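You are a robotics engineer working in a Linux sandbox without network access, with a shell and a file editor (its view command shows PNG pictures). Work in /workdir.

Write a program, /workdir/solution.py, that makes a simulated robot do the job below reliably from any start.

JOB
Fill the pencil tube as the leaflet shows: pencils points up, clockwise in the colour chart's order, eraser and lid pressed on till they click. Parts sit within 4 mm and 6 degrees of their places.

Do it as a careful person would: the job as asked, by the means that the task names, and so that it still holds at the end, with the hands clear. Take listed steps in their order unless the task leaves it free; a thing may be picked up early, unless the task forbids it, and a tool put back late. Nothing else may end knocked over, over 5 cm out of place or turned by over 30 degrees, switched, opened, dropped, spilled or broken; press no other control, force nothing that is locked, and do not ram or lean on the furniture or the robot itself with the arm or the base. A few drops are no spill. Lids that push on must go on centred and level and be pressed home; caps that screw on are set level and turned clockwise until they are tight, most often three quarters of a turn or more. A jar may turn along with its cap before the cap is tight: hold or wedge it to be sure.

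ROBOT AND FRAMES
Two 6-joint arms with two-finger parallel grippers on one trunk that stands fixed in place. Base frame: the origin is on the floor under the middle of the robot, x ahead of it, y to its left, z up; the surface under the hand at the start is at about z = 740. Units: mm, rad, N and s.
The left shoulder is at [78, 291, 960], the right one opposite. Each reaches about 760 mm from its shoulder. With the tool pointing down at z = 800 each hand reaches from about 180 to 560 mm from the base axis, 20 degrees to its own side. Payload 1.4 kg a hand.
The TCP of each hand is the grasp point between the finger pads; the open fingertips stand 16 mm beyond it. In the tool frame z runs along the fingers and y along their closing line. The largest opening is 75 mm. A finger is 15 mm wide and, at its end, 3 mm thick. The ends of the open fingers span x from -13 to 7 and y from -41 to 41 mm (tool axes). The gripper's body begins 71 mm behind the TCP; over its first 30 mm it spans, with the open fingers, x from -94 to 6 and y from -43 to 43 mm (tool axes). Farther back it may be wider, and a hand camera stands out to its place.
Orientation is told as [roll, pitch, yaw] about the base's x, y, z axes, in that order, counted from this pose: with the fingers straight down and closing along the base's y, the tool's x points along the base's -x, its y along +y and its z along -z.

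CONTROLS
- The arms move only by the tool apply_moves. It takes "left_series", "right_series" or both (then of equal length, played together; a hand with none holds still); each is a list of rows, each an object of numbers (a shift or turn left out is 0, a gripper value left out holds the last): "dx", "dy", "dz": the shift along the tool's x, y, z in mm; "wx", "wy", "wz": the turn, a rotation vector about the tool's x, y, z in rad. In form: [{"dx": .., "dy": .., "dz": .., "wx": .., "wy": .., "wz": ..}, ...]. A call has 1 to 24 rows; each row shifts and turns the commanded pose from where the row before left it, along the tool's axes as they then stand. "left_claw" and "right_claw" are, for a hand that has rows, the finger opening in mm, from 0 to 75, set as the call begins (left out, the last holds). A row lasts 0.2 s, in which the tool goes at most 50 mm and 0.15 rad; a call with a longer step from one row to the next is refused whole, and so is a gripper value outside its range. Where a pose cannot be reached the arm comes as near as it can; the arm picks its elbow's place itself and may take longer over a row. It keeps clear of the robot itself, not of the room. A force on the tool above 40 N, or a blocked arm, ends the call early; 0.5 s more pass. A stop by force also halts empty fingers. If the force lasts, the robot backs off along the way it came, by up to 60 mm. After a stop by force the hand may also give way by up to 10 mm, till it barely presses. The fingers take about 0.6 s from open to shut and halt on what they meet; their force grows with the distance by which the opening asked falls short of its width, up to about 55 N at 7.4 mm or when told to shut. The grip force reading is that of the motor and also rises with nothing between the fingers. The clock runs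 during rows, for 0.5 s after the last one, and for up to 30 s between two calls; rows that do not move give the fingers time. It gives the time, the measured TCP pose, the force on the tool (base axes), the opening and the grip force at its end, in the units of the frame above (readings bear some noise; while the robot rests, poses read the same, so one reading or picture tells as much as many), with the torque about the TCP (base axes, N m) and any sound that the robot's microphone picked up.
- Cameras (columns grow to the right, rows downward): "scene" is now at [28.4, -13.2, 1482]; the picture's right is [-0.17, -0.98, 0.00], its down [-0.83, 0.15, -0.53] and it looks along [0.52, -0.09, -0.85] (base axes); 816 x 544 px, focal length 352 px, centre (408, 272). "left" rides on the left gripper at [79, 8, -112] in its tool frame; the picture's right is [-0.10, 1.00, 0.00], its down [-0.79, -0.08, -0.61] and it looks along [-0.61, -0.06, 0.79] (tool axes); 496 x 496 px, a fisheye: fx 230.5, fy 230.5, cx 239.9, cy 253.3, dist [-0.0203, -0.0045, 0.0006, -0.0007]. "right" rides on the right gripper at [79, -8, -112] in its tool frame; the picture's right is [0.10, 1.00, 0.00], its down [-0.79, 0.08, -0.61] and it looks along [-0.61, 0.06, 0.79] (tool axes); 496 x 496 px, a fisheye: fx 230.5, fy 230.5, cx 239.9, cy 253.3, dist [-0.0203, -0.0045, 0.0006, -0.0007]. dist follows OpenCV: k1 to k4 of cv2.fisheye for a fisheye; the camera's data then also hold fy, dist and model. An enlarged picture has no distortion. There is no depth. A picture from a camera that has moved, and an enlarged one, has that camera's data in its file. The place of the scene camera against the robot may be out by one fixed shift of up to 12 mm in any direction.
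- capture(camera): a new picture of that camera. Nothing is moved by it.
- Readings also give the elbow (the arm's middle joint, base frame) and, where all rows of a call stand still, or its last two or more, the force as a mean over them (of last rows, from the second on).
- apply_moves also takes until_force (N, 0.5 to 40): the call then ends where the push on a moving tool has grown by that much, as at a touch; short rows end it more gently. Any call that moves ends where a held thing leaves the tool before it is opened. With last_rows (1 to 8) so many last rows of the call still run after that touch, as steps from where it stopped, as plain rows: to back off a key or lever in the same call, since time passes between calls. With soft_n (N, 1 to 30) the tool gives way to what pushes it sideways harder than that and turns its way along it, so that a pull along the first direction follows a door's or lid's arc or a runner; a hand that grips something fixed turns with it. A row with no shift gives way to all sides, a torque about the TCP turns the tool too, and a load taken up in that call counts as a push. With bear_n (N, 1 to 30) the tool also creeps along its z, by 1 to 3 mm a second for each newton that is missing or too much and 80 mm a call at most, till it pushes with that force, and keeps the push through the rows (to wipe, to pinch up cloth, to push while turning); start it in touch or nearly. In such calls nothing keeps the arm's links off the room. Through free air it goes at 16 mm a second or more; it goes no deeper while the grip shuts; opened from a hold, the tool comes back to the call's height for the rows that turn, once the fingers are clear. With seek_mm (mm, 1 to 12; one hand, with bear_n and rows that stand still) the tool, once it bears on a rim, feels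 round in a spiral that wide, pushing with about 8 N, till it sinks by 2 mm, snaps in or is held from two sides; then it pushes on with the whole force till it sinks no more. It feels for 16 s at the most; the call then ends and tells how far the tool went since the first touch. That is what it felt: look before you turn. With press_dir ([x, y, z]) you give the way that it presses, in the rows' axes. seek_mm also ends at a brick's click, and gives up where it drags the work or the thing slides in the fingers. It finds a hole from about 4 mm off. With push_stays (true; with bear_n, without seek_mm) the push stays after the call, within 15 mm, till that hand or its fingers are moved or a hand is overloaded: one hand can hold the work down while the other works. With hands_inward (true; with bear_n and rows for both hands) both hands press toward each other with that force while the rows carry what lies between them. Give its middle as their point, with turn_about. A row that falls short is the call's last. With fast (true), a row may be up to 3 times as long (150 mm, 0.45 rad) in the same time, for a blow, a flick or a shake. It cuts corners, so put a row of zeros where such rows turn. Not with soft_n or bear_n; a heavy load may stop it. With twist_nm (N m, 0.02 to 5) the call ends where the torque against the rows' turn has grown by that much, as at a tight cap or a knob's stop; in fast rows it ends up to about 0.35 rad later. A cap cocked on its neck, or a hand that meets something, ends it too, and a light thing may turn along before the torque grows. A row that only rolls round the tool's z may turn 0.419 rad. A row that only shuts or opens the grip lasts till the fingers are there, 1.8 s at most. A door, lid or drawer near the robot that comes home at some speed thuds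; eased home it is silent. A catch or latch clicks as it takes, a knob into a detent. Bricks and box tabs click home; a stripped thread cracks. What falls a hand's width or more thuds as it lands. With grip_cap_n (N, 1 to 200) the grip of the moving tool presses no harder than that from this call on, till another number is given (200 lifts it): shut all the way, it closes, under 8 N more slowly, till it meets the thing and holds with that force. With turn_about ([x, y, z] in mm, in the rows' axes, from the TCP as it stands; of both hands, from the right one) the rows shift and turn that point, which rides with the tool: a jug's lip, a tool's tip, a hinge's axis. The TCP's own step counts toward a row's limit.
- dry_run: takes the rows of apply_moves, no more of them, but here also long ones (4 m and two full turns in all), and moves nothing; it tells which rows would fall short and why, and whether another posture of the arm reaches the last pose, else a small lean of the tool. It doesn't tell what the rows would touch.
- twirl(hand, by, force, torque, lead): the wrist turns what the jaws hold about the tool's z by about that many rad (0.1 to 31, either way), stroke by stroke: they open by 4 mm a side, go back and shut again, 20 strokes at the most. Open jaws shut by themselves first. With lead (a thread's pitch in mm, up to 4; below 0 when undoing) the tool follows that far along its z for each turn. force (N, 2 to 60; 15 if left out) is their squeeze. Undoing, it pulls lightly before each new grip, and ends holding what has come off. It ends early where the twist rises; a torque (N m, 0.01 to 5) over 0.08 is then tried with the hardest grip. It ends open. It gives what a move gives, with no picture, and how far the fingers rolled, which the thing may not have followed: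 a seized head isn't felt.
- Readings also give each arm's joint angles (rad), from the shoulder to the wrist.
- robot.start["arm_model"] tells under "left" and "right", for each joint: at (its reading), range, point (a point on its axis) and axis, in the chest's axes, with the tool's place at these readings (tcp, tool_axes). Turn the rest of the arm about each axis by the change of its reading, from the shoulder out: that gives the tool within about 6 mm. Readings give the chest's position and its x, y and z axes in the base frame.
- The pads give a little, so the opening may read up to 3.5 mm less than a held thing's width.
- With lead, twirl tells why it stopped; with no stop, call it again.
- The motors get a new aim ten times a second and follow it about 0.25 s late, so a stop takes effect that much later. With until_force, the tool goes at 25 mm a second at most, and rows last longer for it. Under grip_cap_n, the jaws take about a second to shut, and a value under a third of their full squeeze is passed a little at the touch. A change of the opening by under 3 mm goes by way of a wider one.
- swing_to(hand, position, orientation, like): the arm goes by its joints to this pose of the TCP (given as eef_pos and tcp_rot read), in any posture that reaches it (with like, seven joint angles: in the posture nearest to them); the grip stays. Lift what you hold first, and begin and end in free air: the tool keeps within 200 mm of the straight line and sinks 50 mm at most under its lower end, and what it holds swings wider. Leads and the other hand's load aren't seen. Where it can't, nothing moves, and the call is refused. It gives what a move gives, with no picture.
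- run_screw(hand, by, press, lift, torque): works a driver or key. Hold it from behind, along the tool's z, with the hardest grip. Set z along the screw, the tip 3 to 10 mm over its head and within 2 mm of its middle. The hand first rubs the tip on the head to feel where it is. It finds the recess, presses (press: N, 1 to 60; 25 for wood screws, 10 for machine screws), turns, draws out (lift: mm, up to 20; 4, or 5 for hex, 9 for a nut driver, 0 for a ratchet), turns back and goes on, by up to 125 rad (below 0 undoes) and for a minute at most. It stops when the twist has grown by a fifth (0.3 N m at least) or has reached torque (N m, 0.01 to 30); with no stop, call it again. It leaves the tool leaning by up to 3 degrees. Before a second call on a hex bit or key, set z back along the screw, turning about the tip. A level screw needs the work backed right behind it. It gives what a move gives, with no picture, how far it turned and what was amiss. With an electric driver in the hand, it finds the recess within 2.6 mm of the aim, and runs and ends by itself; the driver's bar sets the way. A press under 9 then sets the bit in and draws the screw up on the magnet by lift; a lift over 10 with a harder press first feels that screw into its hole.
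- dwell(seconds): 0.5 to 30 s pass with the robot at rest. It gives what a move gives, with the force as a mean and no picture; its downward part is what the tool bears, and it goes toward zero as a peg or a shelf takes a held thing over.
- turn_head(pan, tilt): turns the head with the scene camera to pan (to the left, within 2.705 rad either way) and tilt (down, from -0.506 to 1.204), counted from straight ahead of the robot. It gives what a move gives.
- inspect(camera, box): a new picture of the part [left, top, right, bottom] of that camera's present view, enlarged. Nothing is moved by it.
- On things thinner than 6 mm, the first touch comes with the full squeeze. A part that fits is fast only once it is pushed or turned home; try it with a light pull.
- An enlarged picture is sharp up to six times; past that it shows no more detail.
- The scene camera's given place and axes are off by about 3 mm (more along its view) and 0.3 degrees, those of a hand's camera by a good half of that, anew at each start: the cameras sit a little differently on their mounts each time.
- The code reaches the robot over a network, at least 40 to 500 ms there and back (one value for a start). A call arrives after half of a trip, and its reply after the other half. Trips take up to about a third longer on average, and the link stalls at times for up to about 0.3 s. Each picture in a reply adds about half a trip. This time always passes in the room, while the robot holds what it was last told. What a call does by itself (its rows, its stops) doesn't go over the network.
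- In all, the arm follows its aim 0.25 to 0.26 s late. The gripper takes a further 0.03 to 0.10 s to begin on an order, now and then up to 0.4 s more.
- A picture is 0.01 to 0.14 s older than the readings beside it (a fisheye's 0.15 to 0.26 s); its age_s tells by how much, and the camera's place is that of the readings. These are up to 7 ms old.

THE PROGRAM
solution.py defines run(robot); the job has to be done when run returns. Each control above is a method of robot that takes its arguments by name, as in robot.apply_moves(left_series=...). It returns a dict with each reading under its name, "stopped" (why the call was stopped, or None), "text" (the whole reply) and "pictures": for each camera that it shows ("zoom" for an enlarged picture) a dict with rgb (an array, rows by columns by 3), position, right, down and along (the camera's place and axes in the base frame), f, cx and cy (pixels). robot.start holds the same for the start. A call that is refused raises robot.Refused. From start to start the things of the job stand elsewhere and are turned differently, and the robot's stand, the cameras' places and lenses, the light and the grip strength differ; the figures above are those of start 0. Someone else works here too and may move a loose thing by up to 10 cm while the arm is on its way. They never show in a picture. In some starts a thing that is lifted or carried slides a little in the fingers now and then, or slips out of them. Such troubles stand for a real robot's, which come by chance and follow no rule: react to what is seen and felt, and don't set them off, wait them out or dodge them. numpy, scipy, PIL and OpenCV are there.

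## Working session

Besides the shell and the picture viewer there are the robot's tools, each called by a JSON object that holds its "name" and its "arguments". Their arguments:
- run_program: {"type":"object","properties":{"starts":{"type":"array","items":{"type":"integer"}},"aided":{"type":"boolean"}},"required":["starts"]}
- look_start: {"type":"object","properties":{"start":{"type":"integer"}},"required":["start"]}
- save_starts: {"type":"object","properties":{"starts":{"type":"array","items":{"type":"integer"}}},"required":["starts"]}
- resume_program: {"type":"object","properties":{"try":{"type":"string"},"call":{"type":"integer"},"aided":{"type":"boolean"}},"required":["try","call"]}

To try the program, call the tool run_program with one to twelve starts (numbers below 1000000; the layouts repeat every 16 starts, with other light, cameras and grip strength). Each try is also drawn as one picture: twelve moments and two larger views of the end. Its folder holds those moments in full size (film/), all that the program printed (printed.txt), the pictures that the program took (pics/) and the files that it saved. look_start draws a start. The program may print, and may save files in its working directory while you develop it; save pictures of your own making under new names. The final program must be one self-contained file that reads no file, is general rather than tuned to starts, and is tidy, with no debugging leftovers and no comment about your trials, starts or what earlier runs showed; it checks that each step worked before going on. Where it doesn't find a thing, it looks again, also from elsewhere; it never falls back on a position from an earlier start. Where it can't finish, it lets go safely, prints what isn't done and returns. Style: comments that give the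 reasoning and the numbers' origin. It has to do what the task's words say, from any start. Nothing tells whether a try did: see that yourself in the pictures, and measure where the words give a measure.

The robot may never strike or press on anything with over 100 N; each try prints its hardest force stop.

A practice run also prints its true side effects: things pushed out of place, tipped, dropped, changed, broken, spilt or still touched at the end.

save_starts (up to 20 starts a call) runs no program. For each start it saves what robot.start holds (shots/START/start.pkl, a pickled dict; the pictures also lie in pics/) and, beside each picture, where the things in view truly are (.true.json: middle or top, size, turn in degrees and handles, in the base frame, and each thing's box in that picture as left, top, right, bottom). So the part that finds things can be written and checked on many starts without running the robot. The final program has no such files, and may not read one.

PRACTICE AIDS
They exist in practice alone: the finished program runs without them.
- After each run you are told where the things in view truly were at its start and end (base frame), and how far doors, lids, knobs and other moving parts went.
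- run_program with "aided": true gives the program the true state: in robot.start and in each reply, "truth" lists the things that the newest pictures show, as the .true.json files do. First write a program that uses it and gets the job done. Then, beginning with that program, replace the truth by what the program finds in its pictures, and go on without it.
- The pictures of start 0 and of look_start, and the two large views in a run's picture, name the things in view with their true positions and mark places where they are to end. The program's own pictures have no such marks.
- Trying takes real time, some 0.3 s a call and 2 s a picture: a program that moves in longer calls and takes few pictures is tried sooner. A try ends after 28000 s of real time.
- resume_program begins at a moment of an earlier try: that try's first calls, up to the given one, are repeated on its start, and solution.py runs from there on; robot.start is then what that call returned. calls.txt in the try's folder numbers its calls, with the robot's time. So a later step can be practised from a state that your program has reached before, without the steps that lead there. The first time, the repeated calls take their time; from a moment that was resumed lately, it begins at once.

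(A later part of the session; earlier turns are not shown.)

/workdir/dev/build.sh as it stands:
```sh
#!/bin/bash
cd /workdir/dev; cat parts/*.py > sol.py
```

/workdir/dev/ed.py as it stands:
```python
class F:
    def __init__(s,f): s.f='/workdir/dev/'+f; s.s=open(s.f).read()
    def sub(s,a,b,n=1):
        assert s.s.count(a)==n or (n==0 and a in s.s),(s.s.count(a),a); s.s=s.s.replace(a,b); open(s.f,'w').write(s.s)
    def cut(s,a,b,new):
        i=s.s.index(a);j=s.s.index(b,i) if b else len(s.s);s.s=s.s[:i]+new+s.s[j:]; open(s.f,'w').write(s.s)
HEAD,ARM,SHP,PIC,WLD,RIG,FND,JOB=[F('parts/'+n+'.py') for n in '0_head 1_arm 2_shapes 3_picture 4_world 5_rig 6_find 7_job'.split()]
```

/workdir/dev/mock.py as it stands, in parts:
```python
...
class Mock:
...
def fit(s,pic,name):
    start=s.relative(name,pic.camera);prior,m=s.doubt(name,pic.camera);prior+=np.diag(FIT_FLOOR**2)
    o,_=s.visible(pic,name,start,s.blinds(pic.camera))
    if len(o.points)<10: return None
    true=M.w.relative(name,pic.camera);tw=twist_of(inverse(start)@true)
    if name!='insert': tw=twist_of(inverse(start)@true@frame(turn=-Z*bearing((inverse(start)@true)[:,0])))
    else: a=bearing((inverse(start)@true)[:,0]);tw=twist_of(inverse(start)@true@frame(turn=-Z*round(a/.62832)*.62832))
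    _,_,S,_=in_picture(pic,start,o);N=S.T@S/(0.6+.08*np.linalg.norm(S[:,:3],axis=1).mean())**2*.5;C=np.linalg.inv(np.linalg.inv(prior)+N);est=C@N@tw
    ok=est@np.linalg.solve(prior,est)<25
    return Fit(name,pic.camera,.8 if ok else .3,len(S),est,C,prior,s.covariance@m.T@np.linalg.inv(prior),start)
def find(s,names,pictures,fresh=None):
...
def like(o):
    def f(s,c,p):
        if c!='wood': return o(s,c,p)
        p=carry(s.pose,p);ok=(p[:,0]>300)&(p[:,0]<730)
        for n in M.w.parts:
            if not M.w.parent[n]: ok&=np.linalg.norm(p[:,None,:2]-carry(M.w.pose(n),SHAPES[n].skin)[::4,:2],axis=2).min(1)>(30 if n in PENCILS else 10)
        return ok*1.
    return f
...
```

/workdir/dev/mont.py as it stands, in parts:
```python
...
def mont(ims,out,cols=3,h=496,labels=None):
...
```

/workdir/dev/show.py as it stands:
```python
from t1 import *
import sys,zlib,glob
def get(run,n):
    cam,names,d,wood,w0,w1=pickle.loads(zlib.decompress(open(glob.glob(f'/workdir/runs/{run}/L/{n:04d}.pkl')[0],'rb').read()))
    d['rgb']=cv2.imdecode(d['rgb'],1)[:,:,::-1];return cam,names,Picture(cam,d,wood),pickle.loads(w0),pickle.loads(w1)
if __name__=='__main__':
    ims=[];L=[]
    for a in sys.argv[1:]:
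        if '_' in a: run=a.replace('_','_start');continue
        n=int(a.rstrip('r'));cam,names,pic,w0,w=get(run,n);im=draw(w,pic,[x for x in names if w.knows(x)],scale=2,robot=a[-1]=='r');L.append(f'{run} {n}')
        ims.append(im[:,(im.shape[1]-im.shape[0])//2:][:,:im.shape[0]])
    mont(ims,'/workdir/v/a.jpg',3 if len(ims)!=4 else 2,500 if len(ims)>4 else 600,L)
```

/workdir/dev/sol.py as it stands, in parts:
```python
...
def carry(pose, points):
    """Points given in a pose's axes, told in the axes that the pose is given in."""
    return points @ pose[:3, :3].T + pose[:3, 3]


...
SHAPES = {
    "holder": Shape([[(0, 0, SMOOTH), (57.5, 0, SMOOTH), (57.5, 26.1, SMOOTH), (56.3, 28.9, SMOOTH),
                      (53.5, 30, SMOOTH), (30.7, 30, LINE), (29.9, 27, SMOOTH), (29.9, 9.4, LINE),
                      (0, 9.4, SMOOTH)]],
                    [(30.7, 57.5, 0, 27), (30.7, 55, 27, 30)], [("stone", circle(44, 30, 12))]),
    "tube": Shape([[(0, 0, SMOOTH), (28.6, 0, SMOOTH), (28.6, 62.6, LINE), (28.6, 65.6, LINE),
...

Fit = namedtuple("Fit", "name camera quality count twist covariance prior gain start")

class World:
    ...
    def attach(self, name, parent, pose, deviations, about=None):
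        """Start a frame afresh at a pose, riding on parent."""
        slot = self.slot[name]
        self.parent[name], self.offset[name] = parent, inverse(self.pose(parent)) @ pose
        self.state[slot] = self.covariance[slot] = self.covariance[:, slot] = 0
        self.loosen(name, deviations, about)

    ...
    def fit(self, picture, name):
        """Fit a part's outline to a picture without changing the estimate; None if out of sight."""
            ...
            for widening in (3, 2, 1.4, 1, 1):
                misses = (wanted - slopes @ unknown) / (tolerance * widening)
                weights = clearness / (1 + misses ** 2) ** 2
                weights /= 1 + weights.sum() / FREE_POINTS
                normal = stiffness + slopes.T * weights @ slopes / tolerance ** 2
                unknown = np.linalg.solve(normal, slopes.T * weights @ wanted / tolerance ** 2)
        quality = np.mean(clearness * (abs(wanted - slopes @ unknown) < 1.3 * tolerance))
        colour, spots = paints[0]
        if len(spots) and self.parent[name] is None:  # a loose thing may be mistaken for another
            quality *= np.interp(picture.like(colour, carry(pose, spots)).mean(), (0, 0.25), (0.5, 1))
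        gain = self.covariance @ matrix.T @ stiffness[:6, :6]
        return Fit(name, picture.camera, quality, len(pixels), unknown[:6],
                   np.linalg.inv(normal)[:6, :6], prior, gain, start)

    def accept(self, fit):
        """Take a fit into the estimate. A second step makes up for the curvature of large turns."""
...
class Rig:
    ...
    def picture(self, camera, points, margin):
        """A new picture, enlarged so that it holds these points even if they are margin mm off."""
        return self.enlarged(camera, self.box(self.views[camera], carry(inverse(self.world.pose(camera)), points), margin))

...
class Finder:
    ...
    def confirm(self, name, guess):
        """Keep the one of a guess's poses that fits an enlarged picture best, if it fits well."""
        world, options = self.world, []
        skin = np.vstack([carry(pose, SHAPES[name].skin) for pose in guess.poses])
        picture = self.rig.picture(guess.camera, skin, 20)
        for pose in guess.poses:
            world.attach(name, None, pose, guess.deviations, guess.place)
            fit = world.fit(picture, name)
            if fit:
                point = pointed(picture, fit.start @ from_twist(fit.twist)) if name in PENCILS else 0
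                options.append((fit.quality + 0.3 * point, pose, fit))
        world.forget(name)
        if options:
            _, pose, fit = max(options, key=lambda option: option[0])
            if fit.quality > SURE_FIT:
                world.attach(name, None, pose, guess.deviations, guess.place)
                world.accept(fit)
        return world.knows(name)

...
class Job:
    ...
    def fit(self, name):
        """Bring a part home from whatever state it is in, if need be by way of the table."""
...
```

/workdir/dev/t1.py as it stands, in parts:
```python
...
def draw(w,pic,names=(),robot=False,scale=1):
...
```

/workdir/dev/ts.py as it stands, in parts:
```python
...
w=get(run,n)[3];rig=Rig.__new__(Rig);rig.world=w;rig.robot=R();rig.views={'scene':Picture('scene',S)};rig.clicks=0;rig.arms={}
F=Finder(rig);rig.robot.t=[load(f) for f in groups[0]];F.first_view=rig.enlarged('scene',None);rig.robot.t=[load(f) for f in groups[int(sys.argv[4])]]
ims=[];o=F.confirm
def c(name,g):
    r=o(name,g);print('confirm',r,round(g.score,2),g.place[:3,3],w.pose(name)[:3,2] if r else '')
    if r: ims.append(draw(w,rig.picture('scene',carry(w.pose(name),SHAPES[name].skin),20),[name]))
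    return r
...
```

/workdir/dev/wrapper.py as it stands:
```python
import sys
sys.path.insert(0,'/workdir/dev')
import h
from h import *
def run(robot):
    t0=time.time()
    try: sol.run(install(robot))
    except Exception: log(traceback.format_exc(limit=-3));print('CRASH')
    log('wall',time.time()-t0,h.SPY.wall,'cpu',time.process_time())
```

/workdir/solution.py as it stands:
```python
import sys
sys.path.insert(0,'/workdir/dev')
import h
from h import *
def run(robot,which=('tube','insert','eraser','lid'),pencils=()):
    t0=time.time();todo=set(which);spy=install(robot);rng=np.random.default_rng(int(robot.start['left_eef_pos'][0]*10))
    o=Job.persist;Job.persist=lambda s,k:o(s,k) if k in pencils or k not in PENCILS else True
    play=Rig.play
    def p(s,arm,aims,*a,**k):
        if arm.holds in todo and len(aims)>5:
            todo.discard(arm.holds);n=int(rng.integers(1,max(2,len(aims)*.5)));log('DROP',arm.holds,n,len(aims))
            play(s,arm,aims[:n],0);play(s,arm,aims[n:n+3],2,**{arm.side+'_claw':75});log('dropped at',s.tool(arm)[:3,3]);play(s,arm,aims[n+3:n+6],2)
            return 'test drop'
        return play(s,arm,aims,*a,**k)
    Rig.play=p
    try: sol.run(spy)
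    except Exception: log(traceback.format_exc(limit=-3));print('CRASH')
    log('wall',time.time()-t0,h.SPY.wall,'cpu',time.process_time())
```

View /workdir/v/022_0.jpg

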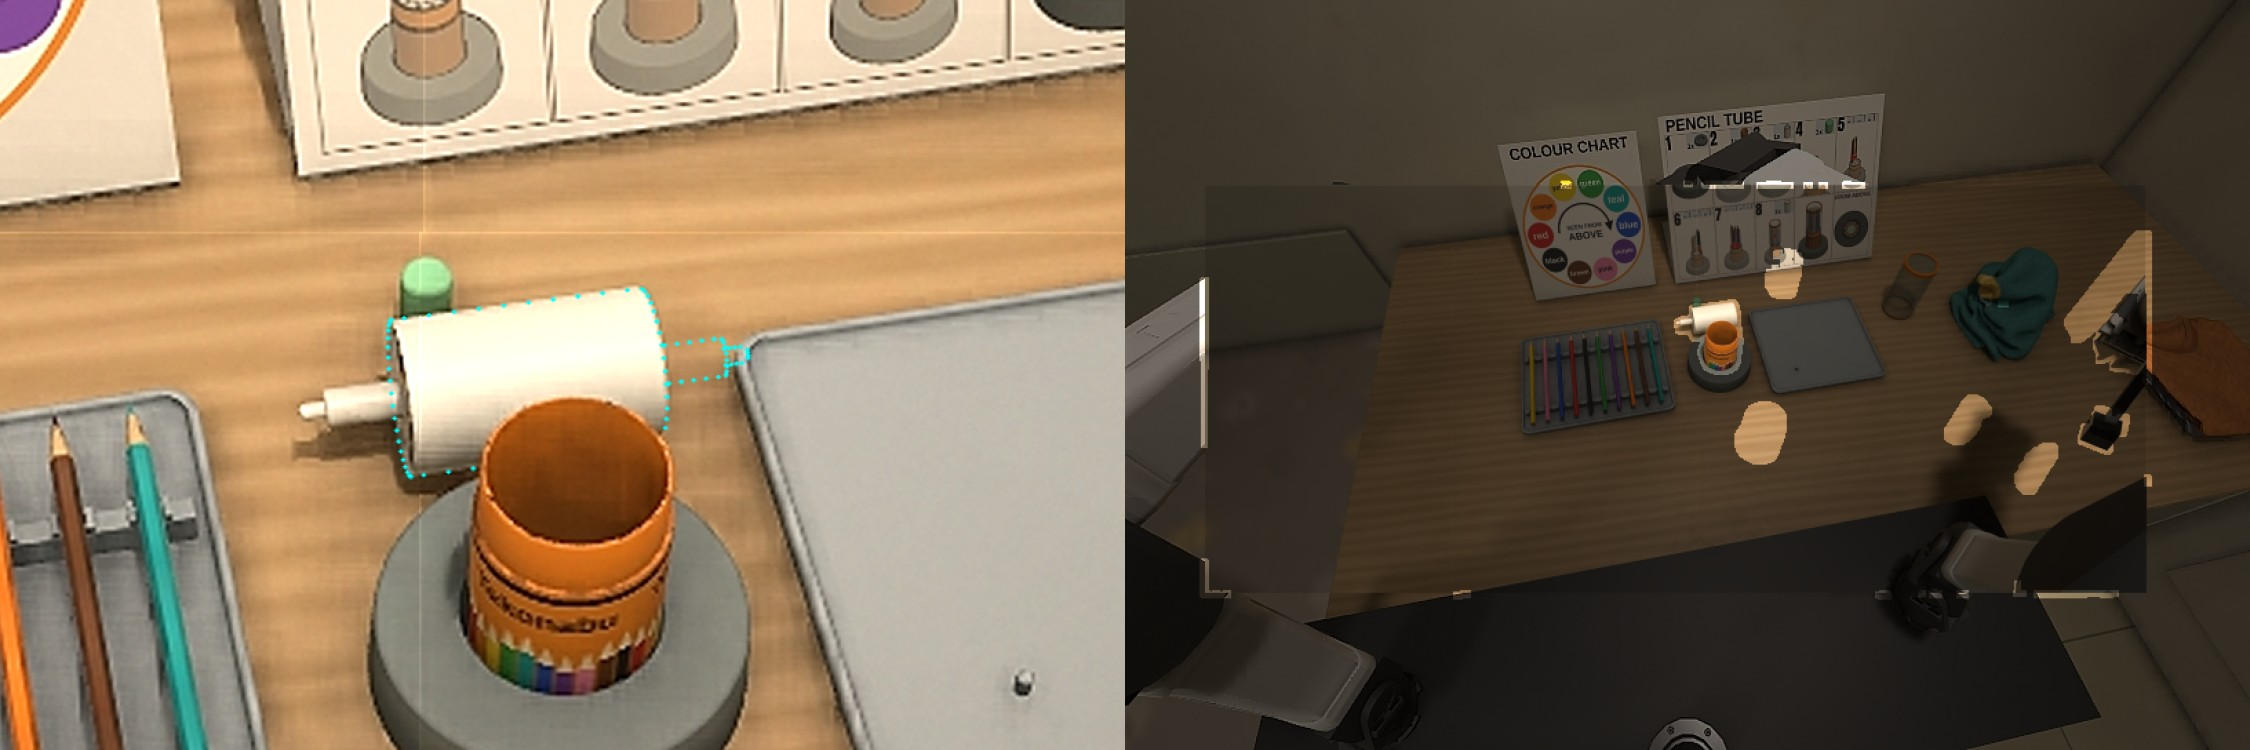

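```bash
cd /workdir/dev; cat >> ts.py <<'EOF'
if len(sys.argv)>5:
    g=G[0];pic=rig.picture('scene',np.vstack([carry(p,SHAPES[name].skin) for p in g.poses]),20);ims=[]
    for p in g.poses[::3 if name=='insert' else 1]:
        w.attach(name,None,p,g.deviations,g.place);f=w.fit(pic,name);w.accept(f);print(p[:3,3],p[:3,2],round(f.quality,2),f.count,f.twist);ims.append(draw(w,pic,[name]))
    mont(ims,'/workdir/v/a.jpg',3,500)
EOF
sed -i 's/^    r=o(name,g);print/    G.append(g);r=o(name,g);print/; s/^ims=\[\];o=F.confirm/G=[];ims=[];o=F.confirm/' ts.py; python ts.py 022_0 insert 154 2 v
```

```text
[('007_zoom.png', 6), ('085_zoom.png', 6), ('178_zoom.png', 6)]
confirm True 0.87 [ 589.601 -145.536  767.8  ] [-0.006 -1.    -0.012]
t 64.38461518287659
[ 587.646 -201.502  767.8  ] [0.035 0.999 0.   ] 0.58 107 [ 2.314  0.218 -0.944  0.009  0.005 -0.   ]
[ 575.687 -200.686  767.8  ] [0.174 0.985 0.   ] 0.69 108 [  0.337 -13.654   1.34   -0.164   0.006  -0.   ]
[ 599.644 -201.23   767.8  ] [-0.105  0.995  0.   ] 0.47 108 [ 1.097 14.006 -0.979  0.163  0.005  0.   ]
[ 591.265 -123.359  767.8  ] [-0.105 -0.995  0.   ] 0.57 78 [-0.602 -1.962 -1.653 -0.091  0.018 -0.   ]
[ 587.646 -123.087  767.8  ] [ 0.035 -0.999  0.   ] 0.68 78 [ 1.644  3.612 -0.726  0.043  0.012  0.   ]
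```

```bash
cd /workdir/dev; cat > /tmp/e4.py <<'EOF'
from ed import *
WLD.sub('"name camera quality count twist','"name camera quality paint count twist')
WLD.sub('''        if len(spots) and self.parent[name] is None:  # a loose thing may be mistaken for another
            quality *= np.interp(picture.like(colour, carry(pose, spots)).mean(), (0, 0.25), (0.5, 1))
''','''        paint = picture.like(colour, carry(pose, spots)).mean() if len(spots) else 0.25
        if self.parent[name] is None:  # a loose thing may be mistaken for another
            quality *= np.interp(paint, (0, 0.25), (0.5, 1))
''')
WLD.sub('quality, len(pixels), unknown','quality, paint, len(pixels), unknown')
FND.sub('fit.quality + 0.3 * point','fit.quality + 0.6 * fit.paint + 0.3 * point')
M=F('mock.py');M.sub('.8 if ok else .3,len(S)','.8 if ok else .3,.8,len(S)')
T=F('ts.py');T.sub('round(f.quality,2),f.count','round(f.quality,2),round(f.paint,2),f.count')
EOF
PYTHONPATH=. python /tmp/e4.py; ./build.sh;export OMP_NUM_THREADS=1; (python ts.py 022_0 insert 154 2 v > /tmp/a 2>&1 & python mock.py 15 -p red -e "drop('insert',[420,-250],2.5)" > /tmp/b 2>&1; wait); cat /tmp/a /tmp/b
```

```text
[('007_zoom.png', 6), ('085_zoom.png', 6), ('178_zoom.png', 6)]
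confirm True 0.87 [ 589.601 -145.536  767.8  ] [ 0.006  1.    -0.004]
t 74.006094455719
[ 587.646 -201.502  767.8  ] [0.035 0.999 0.   ] 0.58 0.75 107 [ 2.291  0.245 -0.84   0.008  0.003 -0.   ]
[ 575.687 -200.686  767.8  ] [0.174 0.985 0.   ] 0.71 0.72 108 [  0.378 -13.755   1.425  -0.164   0.006  -0.   ]
[ 599.644 -201.23   767.8  ] [-0.105  0.995  0.   ] 0.69 0.72 106 [ 0.727 10.089  0.488  0.111  0.003  0.   ]
[ 591.265 -123.359  767.8  ] [-0.105 -0.995  0.   ] 0.72 0.57 78 [ 1.884 -0.124 -1.049 -0.103  0.01   0.   ]
[ 587.646 -123.087  767.8  ] [ 0.035 -0.999  0.   ] 0.68 0.58 78 [ 1.688  3.529 -0.687  0.042  0.012  0.   ]
85 insert: the right arm was stopped: left the tool
278 The pencil tube is filled and closed.
start 15 calls 278 t 27 missing [] gaps []
```

View /workdir/v/a.jpg

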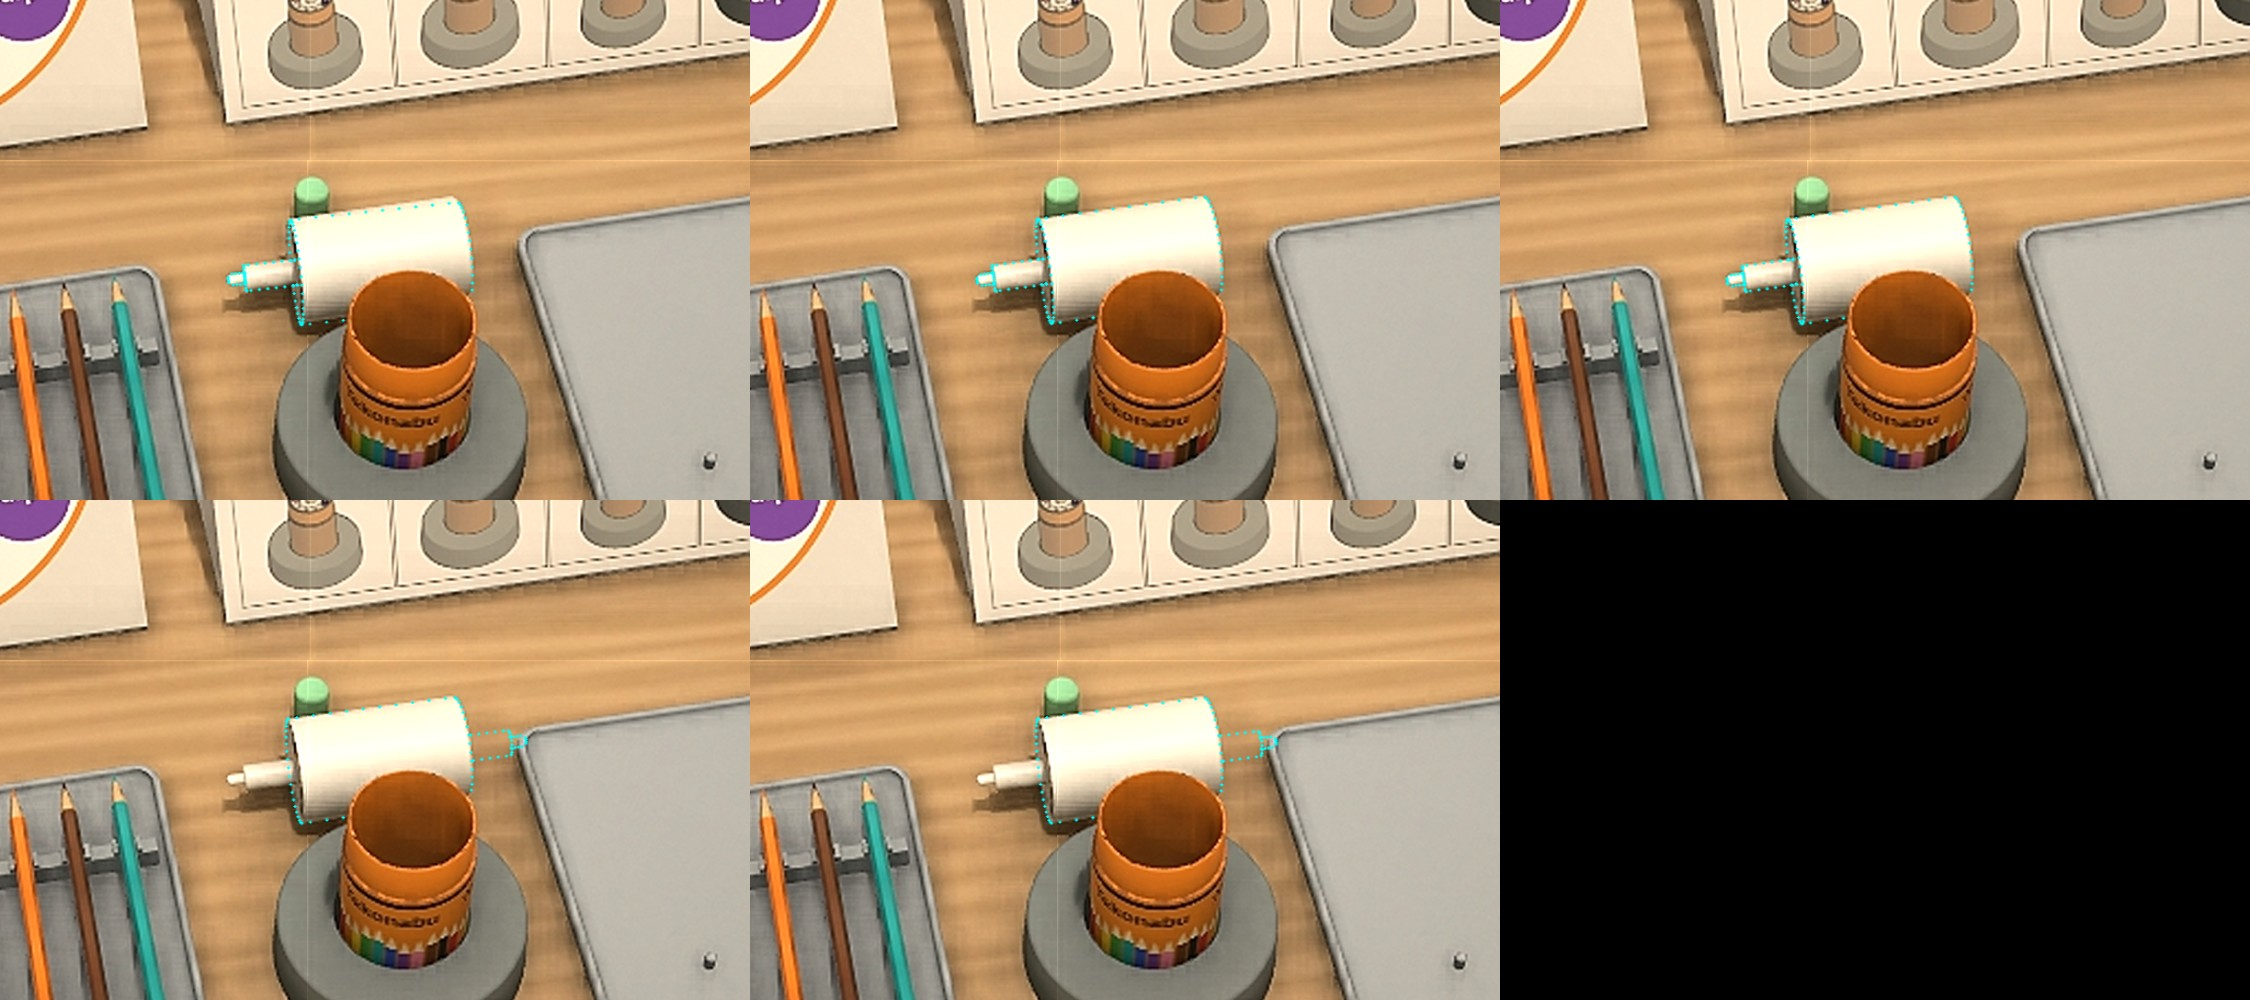

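```bash
cd /workdir/dev; cp wrapper.py ../solution.py; cp -r parts parts_023
```

```text
(no output)
```

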